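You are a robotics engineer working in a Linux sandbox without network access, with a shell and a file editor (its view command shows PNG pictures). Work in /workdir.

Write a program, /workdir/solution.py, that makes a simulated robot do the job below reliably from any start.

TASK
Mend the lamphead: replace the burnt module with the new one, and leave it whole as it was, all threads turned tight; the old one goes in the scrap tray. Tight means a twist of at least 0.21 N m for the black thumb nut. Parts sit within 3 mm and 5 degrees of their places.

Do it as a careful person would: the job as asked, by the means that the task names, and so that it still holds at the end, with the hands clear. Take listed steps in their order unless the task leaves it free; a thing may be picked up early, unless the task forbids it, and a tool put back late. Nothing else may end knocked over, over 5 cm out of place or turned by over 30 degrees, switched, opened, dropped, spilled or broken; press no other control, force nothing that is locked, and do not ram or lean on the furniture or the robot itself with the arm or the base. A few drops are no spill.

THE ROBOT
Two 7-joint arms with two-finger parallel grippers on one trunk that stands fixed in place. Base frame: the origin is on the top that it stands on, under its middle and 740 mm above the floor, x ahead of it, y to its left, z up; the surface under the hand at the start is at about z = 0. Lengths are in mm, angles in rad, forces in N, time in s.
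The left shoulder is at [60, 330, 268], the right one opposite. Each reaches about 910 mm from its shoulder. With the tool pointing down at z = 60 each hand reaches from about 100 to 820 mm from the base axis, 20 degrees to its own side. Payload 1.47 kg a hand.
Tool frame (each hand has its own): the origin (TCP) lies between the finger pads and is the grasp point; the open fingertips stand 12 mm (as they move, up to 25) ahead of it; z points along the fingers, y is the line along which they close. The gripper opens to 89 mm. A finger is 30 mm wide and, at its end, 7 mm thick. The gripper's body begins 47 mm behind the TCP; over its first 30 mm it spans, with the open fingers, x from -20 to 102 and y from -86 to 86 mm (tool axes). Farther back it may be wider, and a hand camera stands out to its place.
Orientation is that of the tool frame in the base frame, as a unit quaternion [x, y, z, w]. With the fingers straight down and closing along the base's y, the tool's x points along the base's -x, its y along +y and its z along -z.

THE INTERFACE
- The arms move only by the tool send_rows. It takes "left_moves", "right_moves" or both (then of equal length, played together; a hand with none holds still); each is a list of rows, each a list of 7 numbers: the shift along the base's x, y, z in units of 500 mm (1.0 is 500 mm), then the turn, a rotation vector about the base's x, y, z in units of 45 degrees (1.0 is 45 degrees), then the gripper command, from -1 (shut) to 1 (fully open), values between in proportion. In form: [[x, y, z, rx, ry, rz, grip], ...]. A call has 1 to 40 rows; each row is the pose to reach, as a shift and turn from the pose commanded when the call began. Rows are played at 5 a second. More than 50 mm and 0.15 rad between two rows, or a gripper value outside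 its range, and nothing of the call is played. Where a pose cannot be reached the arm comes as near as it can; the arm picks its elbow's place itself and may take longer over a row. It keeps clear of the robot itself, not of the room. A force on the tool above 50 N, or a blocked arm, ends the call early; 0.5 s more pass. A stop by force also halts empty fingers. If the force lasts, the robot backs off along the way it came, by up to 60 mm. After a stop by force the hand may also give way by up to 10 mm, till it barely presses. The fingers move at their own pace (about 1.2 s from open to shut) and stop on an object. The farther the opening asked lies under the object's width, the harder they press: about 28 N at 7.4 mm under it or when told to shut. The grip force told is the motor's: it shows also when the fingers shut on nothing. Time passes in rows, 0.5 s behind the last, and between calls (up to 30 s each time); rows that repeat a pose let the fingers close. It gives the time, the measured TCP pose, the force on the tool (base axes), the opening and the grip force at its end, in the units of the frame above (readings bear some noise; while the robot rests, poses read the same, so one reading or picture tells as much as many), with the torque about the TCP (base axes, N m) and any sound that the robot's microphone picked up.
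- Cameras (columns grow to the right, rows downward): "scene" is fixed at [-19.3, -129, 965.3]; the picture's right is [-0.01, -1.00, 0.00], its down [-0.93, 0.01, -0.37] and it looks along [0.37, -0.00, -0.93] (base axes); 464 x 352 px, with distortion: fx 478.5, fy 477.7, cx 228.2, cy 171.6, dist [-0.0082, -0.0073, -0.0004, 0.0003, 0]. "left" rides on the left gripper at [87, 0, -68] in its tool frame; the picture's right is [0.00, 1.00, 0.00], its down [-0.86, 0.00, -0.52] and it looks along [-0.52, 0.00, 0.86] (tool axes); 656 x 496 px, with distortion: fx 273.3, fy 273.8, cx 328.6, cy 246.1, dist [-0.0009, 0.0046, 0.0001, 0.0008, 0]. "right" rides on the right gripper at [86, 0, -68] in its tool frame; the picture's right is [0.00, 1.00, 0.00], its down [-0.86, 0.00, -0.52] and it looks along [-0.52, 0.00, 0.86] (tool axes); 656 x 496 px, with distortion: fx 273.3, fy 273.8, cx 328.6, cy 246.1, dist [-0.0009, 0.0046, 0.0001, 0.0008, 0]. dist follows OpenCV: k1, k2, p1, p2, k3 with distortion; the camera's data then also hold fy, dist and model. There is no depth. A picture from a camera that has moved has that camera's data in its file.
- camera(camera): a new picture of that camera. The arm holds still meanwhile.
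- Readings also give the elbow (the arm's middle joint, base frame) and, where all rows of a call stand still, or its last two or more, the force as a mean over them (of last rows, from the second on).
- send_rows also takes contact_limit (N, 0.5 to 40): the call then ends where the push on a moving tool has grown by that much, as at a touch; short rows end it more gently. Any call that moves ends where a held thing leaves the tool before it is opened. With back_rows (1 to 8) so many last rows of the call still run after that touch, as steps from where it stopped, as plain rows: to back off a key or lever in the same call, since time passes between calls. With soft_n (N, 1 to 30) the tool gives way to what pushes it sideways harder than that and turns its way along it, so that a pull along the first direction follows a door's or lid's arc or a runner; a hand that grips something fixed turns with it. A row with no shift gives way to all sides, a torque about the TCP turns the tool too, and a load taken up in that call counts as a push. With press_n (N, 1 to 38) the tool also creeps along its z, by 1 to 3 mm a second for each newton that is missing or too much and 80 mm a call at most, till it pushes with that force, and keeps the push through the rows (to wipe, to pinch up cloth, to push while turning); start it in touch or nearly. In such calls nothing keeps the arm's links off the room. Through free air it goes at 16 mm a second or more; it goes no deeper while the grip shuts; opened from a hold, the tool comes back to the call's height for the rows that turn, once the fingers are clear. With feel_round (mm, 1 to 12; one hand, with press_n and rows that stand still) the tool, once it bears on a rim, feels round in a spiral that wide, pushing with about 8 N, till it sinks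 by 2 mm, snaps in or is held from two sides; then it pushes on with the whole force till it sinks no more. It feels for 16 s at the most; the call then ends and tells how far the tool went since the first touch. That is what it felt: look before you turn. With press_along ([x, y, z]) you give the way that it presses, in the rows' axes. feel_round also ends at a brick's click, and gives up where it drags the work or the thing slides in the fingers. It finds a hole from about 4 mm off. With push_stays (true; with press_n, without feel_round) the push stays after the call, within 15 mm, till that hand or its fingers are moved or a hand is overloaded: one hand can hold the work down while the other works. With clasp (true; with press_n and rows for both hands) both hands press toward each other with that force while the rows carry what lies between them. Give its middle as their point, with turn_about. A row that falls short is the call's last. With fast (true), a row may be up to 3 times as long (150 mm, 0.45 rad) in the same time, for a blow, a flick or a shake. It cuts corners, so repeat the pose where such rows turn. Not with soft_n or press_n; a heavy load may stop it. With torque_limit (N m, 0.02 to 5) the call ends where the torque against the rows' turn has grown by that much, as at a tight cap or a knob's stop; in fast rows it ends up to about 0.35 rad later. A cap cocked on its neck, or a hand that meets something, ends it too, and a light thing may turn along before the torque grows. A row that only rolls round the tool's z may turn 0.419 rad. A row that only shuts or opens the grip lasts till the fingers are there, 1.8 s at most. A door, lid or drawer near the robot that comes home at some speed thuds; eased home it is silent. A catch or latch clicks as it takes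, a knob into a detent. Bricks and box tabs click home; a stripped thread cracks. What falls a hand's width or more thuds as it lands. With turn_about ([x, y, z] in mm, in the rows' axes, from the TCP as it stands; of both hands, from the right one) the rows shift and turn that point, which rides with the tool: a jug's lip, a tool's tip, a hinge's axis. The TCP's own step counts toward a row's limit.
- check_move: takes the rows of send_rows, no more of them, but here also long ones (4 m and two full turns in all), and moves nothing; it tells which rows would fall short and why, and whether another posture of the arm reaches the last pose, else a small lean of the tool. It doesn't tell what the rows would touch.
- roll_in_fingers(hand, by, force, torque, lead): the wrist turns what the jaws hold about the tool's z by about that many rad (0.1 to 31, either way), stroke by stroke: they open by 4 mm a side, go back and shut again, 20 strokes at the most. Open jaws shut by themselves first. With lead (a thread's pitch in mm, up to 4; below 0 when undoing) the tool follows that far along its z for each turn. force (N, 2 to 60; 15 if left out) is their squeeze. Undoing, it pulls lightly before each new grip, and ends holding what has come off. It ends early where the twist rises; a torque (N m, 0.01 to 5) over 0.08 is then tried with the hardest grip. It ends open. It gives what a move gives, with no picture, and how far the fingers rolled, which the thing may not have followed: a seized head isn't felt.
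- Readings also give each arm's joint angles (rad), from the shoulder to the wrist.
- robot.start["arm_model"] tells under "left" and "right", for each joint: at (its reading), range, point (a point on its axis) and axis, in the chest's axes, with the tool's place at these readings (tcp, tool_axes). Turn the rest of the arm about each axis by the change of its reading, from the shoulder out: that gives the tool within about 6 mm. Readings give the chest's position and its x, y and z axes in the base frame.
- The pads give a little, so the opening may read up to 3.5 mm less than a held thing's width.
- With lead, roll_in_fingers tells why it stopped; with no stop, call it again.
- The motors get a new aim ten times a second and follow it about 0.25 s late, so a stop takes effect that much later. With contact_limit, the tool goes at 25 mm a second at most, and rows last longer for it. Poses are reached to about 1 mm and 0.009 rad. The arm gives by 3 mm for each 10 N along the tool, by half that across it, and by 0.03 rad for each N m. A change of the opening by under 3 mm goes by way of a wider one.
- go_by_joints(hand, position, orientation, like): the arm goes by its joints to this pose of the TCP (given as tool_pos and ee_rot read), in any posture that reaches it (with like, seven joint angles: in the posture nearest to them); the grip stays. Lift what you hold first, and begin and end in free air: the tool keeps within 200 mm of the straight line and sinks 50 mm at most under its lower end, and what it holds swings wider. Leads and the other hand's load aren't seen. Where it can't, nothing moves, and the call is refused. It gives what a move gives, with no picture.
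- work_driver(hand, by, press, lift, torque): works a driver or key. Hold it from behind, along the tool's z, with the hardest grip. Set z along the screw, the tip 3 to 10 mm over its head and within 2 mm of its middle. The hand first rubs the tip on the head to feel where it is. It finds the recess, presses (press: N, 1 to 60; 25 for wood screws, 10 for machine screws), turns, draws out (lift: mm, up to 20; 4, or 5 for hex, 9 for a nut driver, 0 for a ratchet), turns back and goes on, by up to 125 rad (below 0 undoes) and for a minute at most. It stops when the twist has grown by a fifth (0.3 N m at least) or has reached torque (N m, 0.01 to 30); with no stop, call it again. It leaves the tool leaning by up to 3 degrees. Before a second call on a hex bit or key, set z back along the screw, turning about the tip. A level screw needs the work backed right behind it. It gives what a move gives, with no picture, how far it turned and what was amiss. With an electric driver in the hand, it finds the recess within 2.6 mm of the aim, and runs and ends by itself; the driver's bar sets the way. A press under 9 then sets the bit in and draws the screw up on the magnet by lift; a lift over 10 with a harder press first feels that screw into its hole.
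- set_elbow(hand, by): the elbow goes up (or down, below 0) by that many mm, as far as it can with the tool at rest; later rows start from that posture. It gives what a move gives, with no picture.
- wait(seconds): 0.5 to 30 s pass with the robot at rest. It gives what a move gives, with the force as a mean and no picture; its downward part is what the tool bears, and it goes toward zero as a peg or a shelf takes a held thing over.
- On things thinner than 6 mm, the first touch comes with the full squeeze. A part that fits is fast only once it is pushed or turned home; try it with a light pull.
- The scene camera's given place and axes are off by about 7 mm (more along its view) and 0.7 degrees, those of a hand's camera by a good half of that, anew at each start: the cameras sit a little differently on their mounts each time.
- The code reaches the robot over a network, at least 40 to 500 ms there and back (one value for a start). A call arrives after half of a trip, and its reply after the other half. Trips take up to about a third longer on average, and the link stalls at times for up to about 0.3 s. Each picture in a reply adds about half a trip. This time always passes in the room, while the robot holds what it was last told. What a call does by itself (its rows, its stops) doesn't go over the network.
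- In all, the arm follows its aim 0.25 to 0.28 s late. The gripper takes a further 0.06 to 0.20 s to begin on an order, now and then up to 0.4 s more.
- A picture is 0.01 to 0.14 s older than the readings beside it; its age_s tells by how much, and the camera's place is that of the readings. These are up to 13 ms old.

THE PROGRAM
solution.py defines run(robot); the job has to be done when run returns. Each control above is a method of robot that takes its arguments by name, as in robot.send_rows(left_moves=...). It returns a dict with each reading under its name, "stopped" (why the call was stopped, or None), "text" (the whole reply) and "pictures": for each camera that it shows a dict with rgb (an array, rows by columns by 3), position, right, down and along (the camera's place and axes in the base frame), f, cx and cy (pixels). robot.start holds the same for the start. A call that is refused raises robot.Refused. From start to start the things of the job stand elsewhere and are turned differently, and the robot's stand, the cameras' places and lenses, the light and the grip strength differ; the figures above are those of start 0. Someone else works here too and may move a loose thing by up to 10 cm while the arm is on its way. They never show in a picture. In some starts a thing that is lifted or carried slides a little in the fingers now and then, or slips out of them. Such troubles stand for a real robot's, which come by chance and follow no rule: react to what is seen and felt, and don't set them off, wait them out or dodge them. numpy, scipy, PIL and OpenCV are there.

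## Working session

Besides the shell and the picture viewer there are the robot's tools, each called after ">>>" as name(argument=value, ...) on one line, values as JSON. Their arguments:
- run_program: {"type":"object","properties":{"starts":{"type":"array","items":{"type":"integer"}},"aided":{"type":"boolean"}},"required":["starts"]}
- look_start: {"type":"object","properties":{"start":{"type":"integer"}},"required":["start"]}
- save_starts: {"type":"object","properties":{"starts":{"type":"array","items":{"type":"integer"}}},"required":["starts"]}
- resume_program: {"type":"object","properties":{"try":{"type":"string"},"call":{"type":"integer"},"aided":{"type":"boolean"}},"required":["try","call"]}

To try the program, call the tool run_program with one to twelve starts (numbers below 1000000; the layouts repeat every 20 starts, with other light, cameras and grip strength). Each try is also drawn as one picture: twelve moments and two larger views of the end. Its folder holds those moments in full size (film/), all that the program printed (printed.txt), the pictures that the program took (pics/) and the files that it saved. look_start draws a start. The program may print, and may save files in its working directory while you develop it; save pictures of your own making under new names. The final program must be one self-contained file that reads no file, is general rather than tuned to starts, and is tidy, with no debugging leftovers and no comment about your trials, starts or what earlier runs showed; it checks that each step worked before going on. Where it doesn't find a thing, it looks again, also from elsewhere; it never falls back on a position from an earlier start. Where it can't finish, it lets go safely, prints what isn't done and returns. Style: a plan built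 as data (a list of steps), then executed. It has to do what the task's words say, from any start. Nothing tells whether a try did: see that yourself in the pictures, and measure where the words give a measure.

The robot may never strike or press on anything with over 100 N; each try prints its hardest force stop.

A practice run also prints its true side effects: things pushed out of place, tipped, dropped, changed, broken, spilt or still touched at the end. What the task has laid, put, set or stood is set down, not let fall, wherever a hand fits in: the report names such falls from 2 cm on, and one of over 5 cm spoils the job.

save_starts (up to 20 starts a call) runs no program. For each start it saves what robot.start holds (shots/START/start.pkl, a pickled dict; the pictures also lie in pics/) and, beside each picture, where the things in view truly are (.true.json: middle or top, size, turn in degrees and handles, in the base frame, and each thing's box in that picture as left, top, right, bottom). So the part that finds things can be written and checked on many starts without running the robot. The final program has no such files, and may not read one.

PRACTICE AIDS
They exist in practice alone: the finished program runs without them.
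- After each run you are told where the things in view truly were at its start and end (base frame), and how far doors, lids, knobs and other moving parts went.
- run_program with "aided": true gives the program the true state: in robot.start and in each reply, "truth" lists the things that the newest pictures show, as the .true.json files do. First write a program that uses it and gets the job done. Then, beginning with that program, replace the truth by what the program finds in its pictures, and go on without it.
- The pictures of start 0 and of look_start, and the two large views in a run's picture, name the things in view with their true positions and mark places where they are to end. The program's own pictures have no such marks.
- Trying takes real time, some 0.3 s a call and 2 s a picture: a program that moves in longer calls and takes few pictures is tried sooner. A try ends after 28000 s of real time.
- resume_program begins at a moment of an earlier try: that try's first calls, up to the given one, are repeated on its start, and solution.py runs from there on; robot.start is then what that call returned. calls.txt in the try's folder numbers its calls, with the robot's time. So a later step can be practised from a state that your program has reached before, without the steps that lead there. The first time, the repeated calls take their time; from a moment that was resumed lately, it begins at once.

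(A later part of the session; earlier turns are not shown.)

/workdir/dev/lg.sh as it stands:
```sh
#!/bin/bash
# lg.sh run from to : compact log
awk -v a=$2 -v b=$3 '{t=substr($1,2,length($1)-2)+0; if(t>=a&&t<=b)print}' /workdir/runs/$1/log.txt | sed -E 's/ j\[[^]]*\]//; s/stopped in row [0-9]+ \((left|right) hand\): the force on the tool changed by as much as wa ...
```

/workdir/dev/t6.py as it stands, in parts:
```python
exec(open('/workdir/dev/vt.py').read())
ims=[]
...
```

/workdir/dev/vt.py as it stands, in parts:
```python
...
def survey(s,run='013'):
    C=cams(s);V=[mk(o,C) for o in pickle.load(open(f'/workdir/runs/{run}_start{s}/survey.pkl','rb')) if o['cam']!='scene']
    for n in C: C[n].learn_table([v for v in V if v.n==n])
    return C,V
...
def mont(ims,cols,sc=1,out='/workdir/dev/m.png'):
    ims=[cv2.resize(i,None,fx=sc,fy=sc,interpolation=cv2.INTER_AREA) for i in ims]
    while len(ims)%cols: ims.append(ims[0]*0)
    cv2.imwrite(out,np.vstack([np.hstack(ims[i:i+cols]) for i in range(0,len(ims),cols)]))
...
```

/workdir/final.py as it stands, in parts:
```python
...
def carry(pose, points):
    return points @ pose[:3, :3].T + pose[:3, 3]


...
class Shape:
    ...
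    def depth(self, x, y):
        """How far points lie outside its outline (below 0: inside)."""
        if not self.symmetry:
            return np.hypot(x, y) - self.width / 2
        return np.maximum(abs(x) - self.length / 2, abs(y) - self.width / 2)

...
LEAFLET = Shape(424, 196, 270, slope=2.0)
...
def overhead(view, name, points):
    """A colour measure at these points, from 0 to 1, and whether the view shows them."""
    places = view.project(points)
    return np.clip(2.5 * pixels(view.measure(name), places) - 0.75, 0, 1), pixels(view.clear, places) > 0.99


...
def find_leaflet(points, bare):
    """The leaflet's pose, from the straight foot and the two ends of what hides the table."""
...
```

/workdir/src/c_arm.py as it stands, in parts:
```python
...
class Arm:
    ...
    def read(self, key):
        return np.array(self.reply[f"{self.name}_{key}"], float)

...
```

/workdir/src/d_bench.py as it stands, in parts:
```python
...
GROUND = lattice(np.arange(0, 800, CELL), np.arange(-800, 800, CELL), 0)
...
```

```bash
cd /workdir; dev/lg.sh 016_start4 535 620 170; echo; dev/lg.sh 016_start4 780 905 170
```

```text
[536] move (420.6,-79.9,78.3 y-150.1 l0,0.1) -> None  @(419.9,-80.1,78.5 y-150.2 l0,0.1) op43.8 F[0, 0.1, 0.2]
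[536] look 21 (419.9,-80.1,78.5 y-150.2 l0,0.1) nut[420, -180, 9]y-105.0t0 nut[420, -80, 9]y105.0t0
[536] search [view21] dark (420.6,-80,0.0 y-150.1) 60 . -> [(421.4,-79.2,0.0 y-150.1) 0.93] 
[536] refine [view21] dark (421.4,-79.2,0.0 y-150.1) . 10 False -> [(420.5,-79.8,-0.0 y-150.1) 1.00] 
[536] sight . second nut view21 60 -> True 
[536] ===== take the hood off
[541] move (300,-199.9,124.3 y-89.9) -> None  @(300.9,-200.1,124.0 y-89.7 l-0.6,0.1) op71.9 F[-0.2, -0.4, 0.8]
[543] move (300,-199.9,122.0 y-89.9) -> None  @(300.1,-199.8,123.0 y-89.8 l0.2,-0.2) op71.9 F[-0.4, -0.9, -0.4]
[545] move (300,-199.9,102.0 y-89.9) -> None  @(299.8,-200.1,101.4 y-90.3 l0.1,-0.2) op71.9 F[-0.7, 0.3, 0.2]
[547] set_fingers 0 -> None  @(299.9,-200.1,101.7 y-90.3 l0.2,-0.2) op55.9 F[-0.2, 0, -0.1]
[550] move (299.9,-200.1,134.7 y-90.3 l0.2,-0.2) -> None  @(299.7,-199.5,134.3 y-90.3 l0.2,-0.2) op55.9 F[-0.7, 0.4, -0.9]
[556] move (179.9,-20.1,446.1 y-120.0 l0.2,-0.2) -> None  @(179.1,-20.5,447.3 y-119.8 l0.1,0.1) op55.9 F[0.9, 0.4, -0.3]
[556] look 22 (179.1,-20.5,447.3 y-119.8 l0.1,0.1) lamp hood[179, -20, 424]y-120.0t0
[556] refine [view22] purple (179.3,-20.3,424.6 y-119.8 l-0.1,0.3) . -> [(179.3,-20.1,418.8 y-119.8 l-0.1,0.2) 1.00] 
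[556] check_hold . -> 5.92  hold(-0.4,-0.1,-28.5 y0.1 l-0.1,0.1)
[556] !!!!! take the hood off the hood slipped out of the fingers
[556]    slip at (180.9,-20.4,64.9 y-119.8 l0.1,0.1) 12.6 time_s: 580.8 | left_tool_pos: [329.8, 599.8, 380.3] | left_ee_rot: [0.708, 0.706, 0.001, -0.001] | left_ft_forc
[556]    lost hood (181.1,-20,36.4 y-119.8 l-0.1,0.2)
[556] ===== free the hands
[583] move (180.9,-20.4,89.9 y-119.8 l0.1,0.1) -> None  @(180,-21,89.4 y-119.8 l0.1,0.1) op0.0 F[-0.3, 0.3, 0.4]
[583] ===== take the hood off
[590] move (177,-41.3,150.0 y-121.4) -> None  @(178,-40.8,149.8 y-121.3 l-0.1,-0.1) op0.0 F[-0.4, 0, -0.4]
[590] look 23 (178,-40.8,149.8 y-121.3 l-0.1,-0.1) lamp hood[190, -25, 6]y-120.0t0
[590] search [view23] purple (181.1,-20,0.0 y-119.8) 130 . -> [(191.1,-24,0.0 y-119.8) 0.93] 
[590] refine [view23] purple (191.1,-24,0.0 y-119.8) . 10 False -> [(190,-25.4,-0.0 y-120.3) 1.00] 
[590] sight . hood view23 130 -> True 
[590] ===== take the lens plate off
[597] move (300,-199.9,114.8 y-89.9) -> None  @(300,-199.8,115.4 y-90.2 l0,-0.3) op65.6 F[0.5, -0.7, 0.6]
[598] move (300,-199.9,113.8 y-89.9) -> None  @(299.9,-199.9,114.3 y-89.7 l-0.2,0.2) op65.6 F[-0.3, -0.2, 0.7]
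[600] move (300,-199.9,93.8 y-89.9) -> None  @(299.9,-199.9,93.5 y-90.2 l0.2,0.3) op65.6 F[0.1, 0.1, -0.4]
[603] set_fingers 0 -> None  @(299.7,-200,93.5 y-90.2 l0.2,0.3) op49.8 F[-0.5, 0.8, 0.7]
[606] move (299.7,-200,135.5 y-90.2 l0.2,0.3) -> None  @(300.2,-200.3,135.9 y-90.2 l0.3,0.3) op49.8 F[0.8, -0.4, -1.7]
[611] move (320,-519.9,59.5 y150.0 l0.2,0.3) -> None  @(319.1,-519.8,59.5 y150.3 l-0.2,0.2) op49.8 F[0.7, -0.2, -1.5]
[611] look 24 (319.1,-519.8,59.5 y150.3 l-0.2,0.2) lens plate[319, -520, 39]y150.0t0
[611] refine [view24] glass (319.2,-519.7,36.0 y150.3 l-0.3,-0.1) . -> [(319.3,-519.8,32.4 y150.4 l-0.3,-0.1) 1.00] 
[611] check_hold . -> 3.78  hold(-0.1,-0,-27.1 y0.1 l-0.2,-0.3)
[615] move (319.8,-519.8,16.8 y149.9 l0.2,0.3) -> TOUCH  @(320.4,-520.6,27.0 y149.9 l0.1,0.5) op49.8 F[0.7, -0.1, 0.3]
[617] set_fingers 64 -> None  @(320.2,-520.4,26.9 y149.9 l0.5,0.3) op64.6 F[0.9, 0.3, -0.1]
[619] move (320.2,-520.4,78.9 y149.9 l0.5,0.3) -> None  @(319.6,-519.3,78.7 y149.9 l0.5,0.3) op64.6 F[0, 0.9, -0.5]
[619] look 25 (319.6,-519.3,78.7 y149.9 l0.5,0.3) lens plate[320, -520, 7]y150.0t0
[619] search [view25] glass (320.7,-520.8,0.0 y149.9) 60 . -> [(319.3,-520.1,0.0 y149.6) 0.99] 
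[619] refine [view25] glass (319.3,-520.1,0.0 y149.6) . 10 False -> [(320.3,-520.4,-0.0 y150.0) 0.97] 
[619] sight . lens plate view25 60 -> True 
[619] ===== take the reflector off

[780] move (300.2,-200.7,79.0 y-89.8 l0.1,-0.2) -> TOUCH  @(300.7,-200.6,82.9 y-90.0 l0.1,0.1) op43.8 F[-0.3, 0, -0.4]
[781] move (300.7,-200.6,79.0 y-90.0 l0.1,0.1) -> TOUCH  @(300.7,-200.6,83.0 y-90.0 l0.1,0.1) op43.8 F[-0.6, 0.8, -1.4]
[783] set_fingers 58 -> None  @(300.4,-200.8,82.8 y-90.0 l0.1,-0.1) op59.0 F[0.3, -0.2, -0.3]
[786] move (300.4,-200.8,100.8 y-90.0 l0.1,-0.1) -> None  @(301.2,-200.6,100.9 y-90.0 l0.1,0.1) op59.0 F[0.7, 0, -0.4]
[786] ===== put the lens plate back
[791] move (320.3,-520.4,65.8 y150.0) -> None  @(319.3,-521.7,65.0 y150.0 l-0.1,-0.1) op71.5 F[-0.8, -0.3, -0.2]
[791] look 38 (319.3,-521.7,65.0 y150.0 l-0.1,-0.1) lens plate[320, -520, 7]y150.0t0
[791] search [view38] glass (320.3,-520.4,0.0 y150.0) 110 . -> [(318.9,-519.7,0.0 y149.7) 0.98] 
[791] refine [view38] glass (318.9,-519.7,0.0 y149.7) . 10 False -> [(320.5,-520.9,-0.0 y150.0) 0.97] 
[791] sight . lens plate view38 110 -> True 
[794] move (320.5,-520.9,45.8 y150.0) -> None  @(320.4,-520.3,45.7 y150.0 l-0.1,-0.1) op71.5 F[0.6, 0.9, 0.2]
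[796] move (320.5,-520.9,23.8 y150.0) -> None  @(321.5,-520.6,25.3 y150.0 l0.2,0.2) op71.5 F[-0.1, 0, 0.2]
[798] set_fingers 0 -> None  @(321.5,-520.4,25.3 y150.1 l0.2,0.2) op50.1 F[0.6, -0.2, 0.9]
[798] look 39 (321.5,-520.4,25.3 y150.1 l0.2,0.2) lens plate[320, -520, 7]y150.0t0
[798] refine [view39] glass (320.9,-520.2,-0.0 y150.1) . -> [(320.7,-520,-0.4 y150.1 l0,0.1) 1.00] 
[798] check_hold . -> 0.67  hold(1,-0,-25.6 y0.0 l-0.2,-0.0)
[801] move (321.5,-520.4,37.3 y150.1 l0.2,0.2) -> None  @(320.9,-520.4,37.1 y150.0 l0.2,0.2) op50.1 F[-0.7, 0, -1]
[801] !!!!! put the lens plate back the lens plate slipped out of the fingers
[801]    slip at (306.6,-314.1,144.9 y-133.0 l-0,-0.1) 6.4 time_s: 805.3 | left_tool_pos: [329.6, 600, 380.3] | left_ee_rot: [0.708, 0.706, 0.001, -0.001] | left_ft_force
[801]    lost lens plate (305.9,-314.8,119.3 y-133.0 l-0.2,-0.1)
[801] ===== free the hands
[808] move (306.6,-314.1,169.9 y-133.0 l-0,-0.1) -> None  @(307.3,-315.4,169.9 y-133.2 l0.1,-0.0) op0.0 F[-0.1, -0.1, -0.5]
[808] ===== put the lens plate back
[810] move (312.4,-331.6,150.0 y-133.1) -> None  @(312.3,-331,150.3 y-133.2 l0,0.1) op0.0 F[-1.2, 0.6, 0.4]
[810] look 40 (312.3,-331,150.3 y-133.2 l0,0.1) lens plate[349, -372, 7]y-157.0t180
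[810] search [view40] glass (305.9,-314.8,0.0 y-133.0) 130 . -> [(352.6,-372.1,0.0 y-158.9) 0.86] 
[810] refine [view40] glass (352.6,-372.1,0.0 y-158.9) . 10 False -> [(351.3,-372.9,0.0 y-157.3) 0.95] 
[810] sight . lens plate view40 130 -> True 
[815] move (331.7,-388.5,150.0 y-141.4) -> None  @(331.1,-389.3,150.1 y-141.5 l-0.1,0.0) op72.4 F[0.7, 0, 0.4]
[815] look 41 (331.1,-389.3,150.1 y-141.5 l-0.1,0.0) lens plate[349, -372, 7]y-157.0t180
[815] search [view41] glass (351.3,-372.9,0.0 y-157.3) 130 . -> [(347.9,-374.3,0.0 y-157.7) 0.98] 
[815] refine [view41] glass (347.9,-374.3,0.0 y-157.7) . 10 False -> [(349.7,-372.3,0.0 y-157.2) 0.81] 
[815] sight . lens plate view41 130 -> True 
[822] move (330,-600,380.0 y90.0) -> None  @(331.4,-599.8,380.1 y89.8 l-0.2,-0.0) op72.4 F[-0.2, 0.4, 0.5]
[822]   no way (308.2,-389.8,23.8 y-157.2) 37 left hand would fall short: row 34, 35, 36, 37 (row 34: the arm is stretched; short by 20.0 mm and 0.017 rad; no clear postu
[822]   no way (308.2,-389.8,23.8 y-157.2) 37 left hand would fall short: row 34, 35, 36, 37 (row 34: the arm is stretched; short by 26.0 mm and 0.035 rad; no clear postu
[822]   no way (308.2,-389.8,23.8 y-157.2) 37 left hand would fall short: row 34, 35, 36, 37 (row 34: the arm is stretched; short by 34.0 mm and 0.035 rad; no clear postu
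[822]   no way (308.2,-389.8,23.8 y22.8) 37 left hand would fall short: row 34, 35, 36, 37 (row 34: the arm is stretched; short by 21.0 mm and 0.087 rad; no clear posture
[822]   no way (308.2,-389.8,23.8 y22.8) 37 left hand would fall short: row 34, 35, 36, 37 (row 34: the arm is stretched; short by 26.0 mm and 0.105 rad; no clear posture
[822]   no way (308.2,-389.8,23.8 y22.8) 37 left hand would fall short: row 34, 35, 36, 37 (row 34: the arm is stretched; short by 34.0 mm and 0.122 rad; no clear posture
[822]   no way (391.1,-354.9,23.8 y22.8) 37 left hand would fall short: row 34, 35, 36, 37 (row 34: the arm is stretched; short by 15.0 mm and 0.052 rad; no clear posture
[822]   no way (391.1,-354.9,23.8 y22.8) 37 left hand would fall short: row 34, 35, 36, 37 (row 34: the arm is stretched; short by 21.0 mm and 0.087 rad; no clear posture
[822]   no way (391.1,-354.9,23.8 y22.8) 37 left hand would fall short: row 34, 35, 36, 37 (row 34: the arm is stretched; short by 33.0 mm and 0.122 rad; no clear posture
[831] move (340.5,-376.2,68.4 y-157.2 l-0,25.8) -> None  @(339.8,-376.3,68.3 y-157.0 l0.3,25.8) op72.4 F[0.1, 0.1, -1.2]
[831] look 42 (339.8,-376.3,68.3 y-157.0 l0.3,25.8) lens plate[349, -372, 7]y-157.0t180
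[831] search [view42] glass (349.7,-372.3,0.0 y-157.2) 110 . -> [(348.3,-373.6,0.0 y-157.5) 0.95] 
[831] refine [view42] glass (348.3,-373.6,0.0 y-157.5) . 10 False -> [(350.7,-371.7,0.0 y-157.2) 0.93] 
[831] sight . lens plate view42 110 -> True 
[834] move (341.5,-375.6,48.4 y-157.2 l0,25.8) -> None  @(341.9,-375.7,48.4 y-157.2 l-0.2,25.6) op72.4 F[-0.4, 0, -0.3]
[836] move (341.5,-375.6,26.4 y-157.2 l-0,25.8) -> None  @(340.7,-375.7,26.7 y-157.2 l0.3,25.8) op72.4 F[0, 0.8, 0]
[839] set_fingers 0 -> None  @(340.7,-374.3,27.3 y-157.0 l-0.1,25.8) op50.1 F[-0.8, 0.3, 3.6]
[839] look 43 (340.7,-374.3,27.3 y-157.0 l-0.1,25.8) lens plate[349, -371, 7]y-157.0t180
[839] refine [view43] glass (350.1,-370.3,0.0 y-157.0 l0.1,0.0) . -> [(349.2,-370.6,5.1 y-156.8 l0.1,-0.4) 1.00] 
[839] check_hold . -> 5.96  hold(1.4,-0,-24.1 y0.3 l0,-26.3)
[841] move (340.7,-374.3,39.3 y-157.0 l-0.1,25.8) -> None  @(340.7,-375.2,37.8 y-157.0 l0.1,25.8) op50.1 F[-0.2, -0.7, -1.8]
[845] move (311.8,-515.3,63.1 y149.7 l-0.1,26.3) -> None  @(312.1,-515.8,63.8 y149.8 l-0.1,26.2) op50.1 F[-0.3, -0.3, -1.2]
[845] look 44 (312.1,-515.8,63.8 y149.8 l-0.1,26.2) lens plate[320, -520, 43]y150.0t180
[845] refine [view44] glass (320.3,-520.5,41.6 y149.8 l0,-0.1) . -> [(320.2,-520.4,42.0 y150.1) 1.00] 
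[845] check_hold . -> 0.91  hold(1.3,-0.1,-23.7 y0.6 l-0.1,-26.2)
[849] move (311.9,-515.4,16.8 y149.4 l-0.1,26.2) -> TOUCH  @(312.1,-515.2,27.4 y149.3 l-0.2,26.2) op50.1 F[-0.2, 0.3, 0.1]
[851] set_fingers 64 -> None  @(312.1,-515.2,27.4 y149.3 l-0.2,26.2) op64.4 F[0.8, 0.2, 0.2]
[852] move (312.1,-515.2,79.4 y149.3 l-0.2,26.2) -> None  @(312.9,-515.8,79.5 y149.3 l-0.2,26.1) op64.4 F[0.2, -0.2, -0.4]
[852] look 45 (312.9,-515.8,79.5 y149.3 l-0.2,26.1) lens plate[320, -520, 7]y150.0t180
[852] search [view45] glass (320.2,-519.8,0.0 y149.9) 60 . -> [(318.8,-519.1,0.0 y149.5) 0.96] 
[852] refine [view45] glass (318.8,-519.1,0.0 y149.5) . 10 False -> [(320.5,-520.4,0.0 y149.6) 0.77] 
[852] sight . lens plate view45 60 -> True 
[857] move (320.5,-520.4,65.8 y149.6) -> None  @(320.4,-519.8,66.1 y149.8 l0.1,0.1) op72.5 F[0, -0.6, 0.1]
[857] look 46 (320.4,-519.8,66.1 y149.8 l0.1,0.1) lens plate[320, -520, 7]y150.0t180
[857] search [view46] glass (320.5,-520.4,0.0 y149.6) 110 . -> [(315.2,-517.8,0.0 y149.3) 0.92] 
[857] refine [view46] glass (315.2,-517.8,0.0 y149.3) . 10 False -> [(316.8,-517.9,0.0 y149.8) 0.97] 
[857] sight . lens plate view46 110 -> True 
[859] move (316.8,-517.9,45.8 y149.8) -> None  @(315.7,-517.7,45.9 y149.8 l0.1,0.1) op72.5 F[-0.5, -0.1, 1]
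[861] move (316.6,-517.8,45.8 y149.8) -> None  @(317.1,-517.8,46.1 y149.8 l0.1,0.1) op72.5 F[0, -0.4, 0.3]
[863] move (316.8,-517.9,23.8 y149.8) -> None  @(316.9,-518.2,23.9 y149.5 l0,-0.1) op72.5 F[0.1, -0.1, -0.3]
[866] set_fingers 0 -> None  @(316.9,-518.1,23.9 y149.5 l0,-0.1) op50.1 F[0.2, 0.2, 0.7]
[866] look 47 (316.9,-518.1,23.9 y149.5 l0,-0.1) lens plate[320, -520, 7]y150.0t180
[866] refine [view47] glass (316.7,-518,0.0 y149.5) . -> [(320.2,-520.1,4.5 y149.6) 1.00] 
[866] check_hold . -> 6.22  hold(-3.9,-0,-19.4 y0.1 l0,0.1)
[868] move (316.9,-518.1,35.9 y149.5 l0,-0.1) -> None  @(316.3,-518,35.2 y149.5 l-0.1,-0.1) op50.1 F[-0.6, -0.3, -1.4]
[874] move (300,-203.8,139.4 y-90.0 l-0,-0.1) -> None  @(300.5,-203.2,139.6 y-90.3 l-0.2,-0.0) op50.1 F[0.3, -0.1, -0.3]
[874] look 48 (300.5,-203.2,139.6 y-90.3 l-0.2,-0.0) lens plate[300, -200, 122]y-90.0t180 nut[420, -180, 9]y-105.0t0
[874] refine [view48] glass (300.5,-199.3,120.2 y-90.3 l-0.2,0.1) . -> [(300.4,-199,120.8 y-90.3 l-0.1,0.2) 1.00] 
[874] check_hold . -> 0.75  hold(-4.2,-0,-18.8 y0.1 l0.1,0.2)
[876] move (300,-204,126.8 y-90.0 l-0.1,-0.2) -> None  @(299.3,-204.5,126.7 y-89.8 l0.2,-0.5) op50.1 F[-0.2, 0.2, -1.1]
[878] move (299.9,-204.1,126.8 y-90.0 l-0,-0.3) -> None  @(300.5,-204.4,126.7 y-89.8) op50.1 F[-0.1, -0.4, -0.7]
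[879] move (300.1,-204.1,126.8 y-90.0 l-0,-0.2) -> None  @(300.5,-204.4,126.7 y-89.8) op50.1 F[-0.5, 0, -0.8]
[881] move (300.2,-204.1,126.8 y-90.0 l-0,-0.1) -> None  @(300.1,-203.2,127.3 y-90.3 l0.2,-0.5) op50.1 F[-0.3, -0.4, -0.2]
[882] move (300.1,-203.8,127.0 y-90.1 l0,-0.3) -> None  @(299.6,-204.7,127.0 y-89.8 l-0.5,-0.2) op50.1 F[0.2, -0.3, -2.1]
[883] move (299.9,-204.3,126.9 y-89.9 l-0.2,-0.2) -> None  @(300.4,-204.4,126.5 y-90.3) op50.1 F[0.4, -0.7, -0.7]
[886] move (300,-204,114.8 y-90.0 l-0.1,-0.2) -> None  @(299.3,-203.6,115.2 y-89.8 l0.1,-0.6) op50.1 F[-0.7, -0.2, -0.7]
[889] move (299.3,-203.6,85.9 y-89.8 l0.1,-0.6) -> TOUCH  @(299.8,-203.1,89.2 y-89.9 l-0.1,-0.2) op50.1 F[-1.5, 0.5, -0.4]
[891] set_fingers 64 -> None  @(299.9,-203,89.2 y-89.9 l-0.1,-0.2) op63.7 F[-0.4, -0.2, -0.2]
[893] move (299.9,-203,107.2 y-89.9 l-0.1,-0.2) -> None  @(300.8,-203,107.2 y-89.9 l-0.1,-0.2) op63.7 F[-0.3, 0.4, 1.1]
[893] ===== put the hood back
[897] move (190,-25.4,65.0 y-120.3) -> None  @(189.4,-26,65.2 y-120.3 l-0.3,0.0) op77.8 F[0.4, -0.1, 0.3]
[897] look 49 (189.4,-26,65.2 y-120.3 l-0.3,0.0) lens plate[300, -199, 72]y-90.0t180 lamp hood[190, -25, 6]y-120.0t0
[897] search [view49] purple (190,-25.4,0.0 y-120.3) 110 . -> [(190,-27.4,0.0 y-120.3) 0.95] 
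[897] refine [view49] purple (190,-27.4,0.0 y-120.3) . 10 False -> [(190.5,-25.1,0.0 y-120.3) 1.00] 
[897] sight . hood view49 110 -> True 
[900] move (190.5,-25.1,45.0 y-120.3) -> None  @(190.4,-25.3,44.6 y-120.3 l0.3,0.1) op77.8 F[0, -0.6, 0]
[902] move (190.5,-25.1,23.0 y-120.3) -> None  @(190.6,-24.7,23.6 y-120.3 l-0,-0.3) op77.8 F[-0.1, -0.4, -0.4]
[905] set_fingers 0 -> None  @(190.7,-24.6,23.7 y-120.3 l0.1,-0.2) op56.1 F[0.4, 1, -0.5]
[905] look 50 (190.7,-24.6,23.7 y-120.3 l0.1,-0.2) lens plate[300, -199, 72]y-90.0t180 lamp hood[190, -25, 6]y-120.0t0
[905] refine [view50] purple (190.5,-25.1,0.0 y-120.3) . -> [(190.5,-25.1,0.1 y-120.3) 1.00] 
[905] check_hold . -> 0.18  hold(0.4,-0,-23.6 y-0.1 l-0.1,0.2)
```

```bash
cd /workdir; cat runs/016_start3/printed.txt runs/016_start19/printed.txt | cut -c1-260; grep -n -B7 -A6 "!!!!!" runs/016_start3/log.txt | cut -c1-260 | head -60
```

```text
left lamp (300.1,49.9,0.0 y-90.1 l0.0,0.0)
[587] take the reflector off: the left hand fell short of its goal
[587] free the hands: the left hand fell short of its goal
[587] free the hands: the left hand fell short of its goal
[587] free the hands: the left hand fell short of its goal
Done: the lamphead is mended, both nuts are tight and the burnt module is in the scrap tray.
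right lamp (300.0,-249.9,0.0 y-90.0 l0.0,0.0)
[90] unscrew the first nut: the right hand fell short of its goal
[90] free the hands: the right hand fell short of its goal
Done: the lamphead is mended, both nuts are tight and the burnt module is in the scrap tray.
139-[578]   no way left (120.5,-180.4,25.3 y150.0 l-0.2,-0.2) 20 left hand would fall short: row 18, 19, 20 (row 18: the arm would meet the other arm; short by 29.0 mm and 0.052 rad; no clear posture reaches the last pose from here; it
140-[583] move left (180.2,-200.6,61.3 y120.0 l-0.2,-0.2) -> None  @(181.5,-200.4,61.1 y119.9 l0.1,-0.1) op44.0 F[0.3, -0.3, -1.5] j[1.0, 0.5, 0.4, 1.9, -0.3, 0.8, 0.5]
141-[583] look left 26 (181.5,-200.4,61.1 y119.9 l0.1,-0.1) module[240.0, -145.0, 6.0]y31.0t0 reflector block[181.0, -200.0, 42.0]y-60.0t0
142-[583] refine [view26] metal (181.2,-199.9,35.8 y119.9 l0.3,0.1) . -> [(181.3,-200.0,37.0 y119.8 l0.3,0.5) 0.99] 
143-[583] check_hold . left -> 1.83  hold(0.4,-0.0,-24.1 y179.9 l-0.3,-0.6)
144-[586] move left (180.2,-200.6,17.4 y120.1 l-0.3,-0.6) -> stopped in row 11 (left hand): the force on the tool changed by as much as was asked; the commanded pose now lies on the row's line, as far along as the tool got  @(179.6,-200.2,26.3 y119.9 l-0.1,-0.
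145-[587] set_fingers left 58 -> None  @(179.6,-200.2,26.2 y119.9 l-0.1,-0.7) op57.6 F[0.1, 0.3, -0.8] j[1.0, 0.6, 0.4, 1.9, -0.3, 0.7, 0.5]
146:[587] !!!!! take the reflector off the left hand fell short of its goal
147-[587] ===== free the hands
148:[587] !!!!! free the hands the left hand fell short of its goal
149-[587] ===== free the hands
150:[587] !!!!! free the hands the left hand fell short of its goal
151-[587] ===== free the hands
152:[587] !!!!! free the hands the left hand fell short of its goal
153-[587] ===== take the reflector off
154-[587] ===== tell which module is burnt
155-[595] move left (300.2,94.9,150.0 y89.9 l0.0,0.0) -> None  @(299.7,93.4,151.5 y90.0 l-0.2,-0.2) op69.7 F[-0.1, -0.2, -0.2] j[0.6, -0.4, 0.2, 2.6, 0.1, 0.9, -0.9]
156-[595] look left 27 (299.7,93.4,151.5 y90.0 l-0.2,-0.2) black thumb nut[400.0, 140.0, 9.0]y-37.0t0
157-[595] nest_brightness . -> [1.20 1.20 -0.30] 
158-[595] ===== put the burnt module in the scrap tray
```

```bash
cd /workdir; grep -n -B4 -A5 -m1 "!!!!!" runs/016_start19/log.txt | cut -c1-260; head -c 600 runs/016_start19/calls.txt; grep -n " 9[0-9]\.[0-9] " runs/016_start19/calls.txt | head -10 | cut -c1-300
```

```text
46-[90] look right 18 (299.8,-250.4,111.0 y-89.9 l0.0,0.2)
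47-[90] refine . purple (299.9,-249.9,79.0 y-90.0 l0.0,0.0) . 16 True -> [(300.0,-249.9,79.0 y-90.0 l0.0,0.0) 0.83] 
48-[90] camera [ 2.1655e+00 -2.2946e+00 -4.4300e-01 -7.0000e-04 -6.5000e-03  9.1000e-03] (300.0,-249.9,0.0 y-90.0 l0.0,0.0)
49-[90] ===== unscrew the first nut
50:[90] !!!!! unscrew the first nut the right hand fell short of its goal
51-[90] ===== free the hands
52-[90] !!!!! free the hands the right hand fell short of its goal
53-[90] ===== free the hands
54-[90] ===== unscrew the first nut
55-[99] move right (300.1,-169.9,147.2 y-146.3 l0.0,0.0) -> None  @(300.0,-169.6,147.5 y-146.4 l0.3,-0.2) op45.4 F[0.5, -0.5, -0.1] j[-0.1, -0.7, 0.7, 2.8, 0.5, 1.0, -0.4]
1 1.2 s send_rows
2 2.7 s send_rows
3 2.8 s check_move
4 7.7 s send_rows
5 11.5 s send_rows
6 11.6 s check_move
7 15.3 s send_rows
8 15.4 s camera
9 15.6 s check_move
10 18.8 s send_rows
11 18.9 s camera
12 19.2 s check_move
13 22.8 s send_rows
14 22.9 s camera
15 23.3 s check_move
16 27.0 s send_rows
17 27.1 s camera
18 27.3 s camera
19 27.6 s check_move
20 32.5 s send_rows
21 34.4 s send_rows
22 34.5 s check_move
23 37.8 s send_rows
24 37.9 s camera
25 38.1 s check_move
26 41.7 s send_rows
27 41.8 s camera
28 42.0 s check_move
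29 45.7 s send_rows
30 45.8 s camera
31 58.7 s check_move
32 62.460:60 90.0 s camera
61:61 90.7 s check_move
62:62 95.3 s send_rows
63:63 97.4 s send_rows
64:64 97.5 s check_move
65:65 98.9 s send_rows
```

```bash
cd /workdir; cat > dev/t7.py <<'E'
exec(open('/workdir/dev/vt.py').read())
exec(open('/workdir/src/c_arm.py').read()+open('/workdir/src/d_bench.py').read())
import glob
ims=[];B={}
for s in range(20):
    try: C,V=survey(s)
    except Exception as e: print(s,e);continue
    bare=np.any([(value>0.5)&seen for value,seen in (overhead(v,"table",GROUND) for v in V)],0)
    bare=~ndimage.binary_opening(~bare)
    seen=np.any([overhead(v,"table",GROUND)[1] for v in V],0)
    lf,sc=find_leaflet(GROUND,bare)
    B[s]=(bare,lf,sc)
    im=np.zeros(bare.shape+(3,),np.uint8);im[seen]=(60,60,60);im[bare]=(200,200,200)
    x,y,_=np.moveaxis(carry(inv(lf),GROUND),-1,0);d=LEAFLET.depth(x,y);im[abs(d)<4]=(0,0,255)
    im[120,::4]=(255,0,0)
    im=np.ascontiguousarray(im[::-1,::-1]);cv2.putText(im,str(s),(3,150),0,0.5,(0,160,0),2)
    ims.append(cv2.copyMakeBorder(im,2,2,2,2,0,value=(0,255,255)))
pickle.dump(B,open('/workdir/dev/bare.pkl','wb'))
mont(ims,4)
E
python3 dev/t7.py
```

```text
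10 [Errno 2] No such file or directory: '/workdir/runs/013_start10/survey.pkl'
11 [Errno 2] No such file or directory: '/workdir/runs/013_start11/survey.pkl'
12 [Errno 2] No such file or directory: '/workdir/runs/013_start12/survey.pkl'
15 [Errno 2] No such file or directory: '/workdir/runs/013_start15/survey.pkl'
16 [Errno 2] No such file or directory: '/workdir/runs/013_start16/survey.pkl'
17 [Errno 2] No such file or directory: '/workdir/runs/013_start17/survey.pkl'
18 [Errno 2] No such file or directory: '/workdir/runs/013_start18/survey.pkl'
19 [Errno 2] No such file or directory: '/workdir/runs/013_start19/survey.pkl'
```

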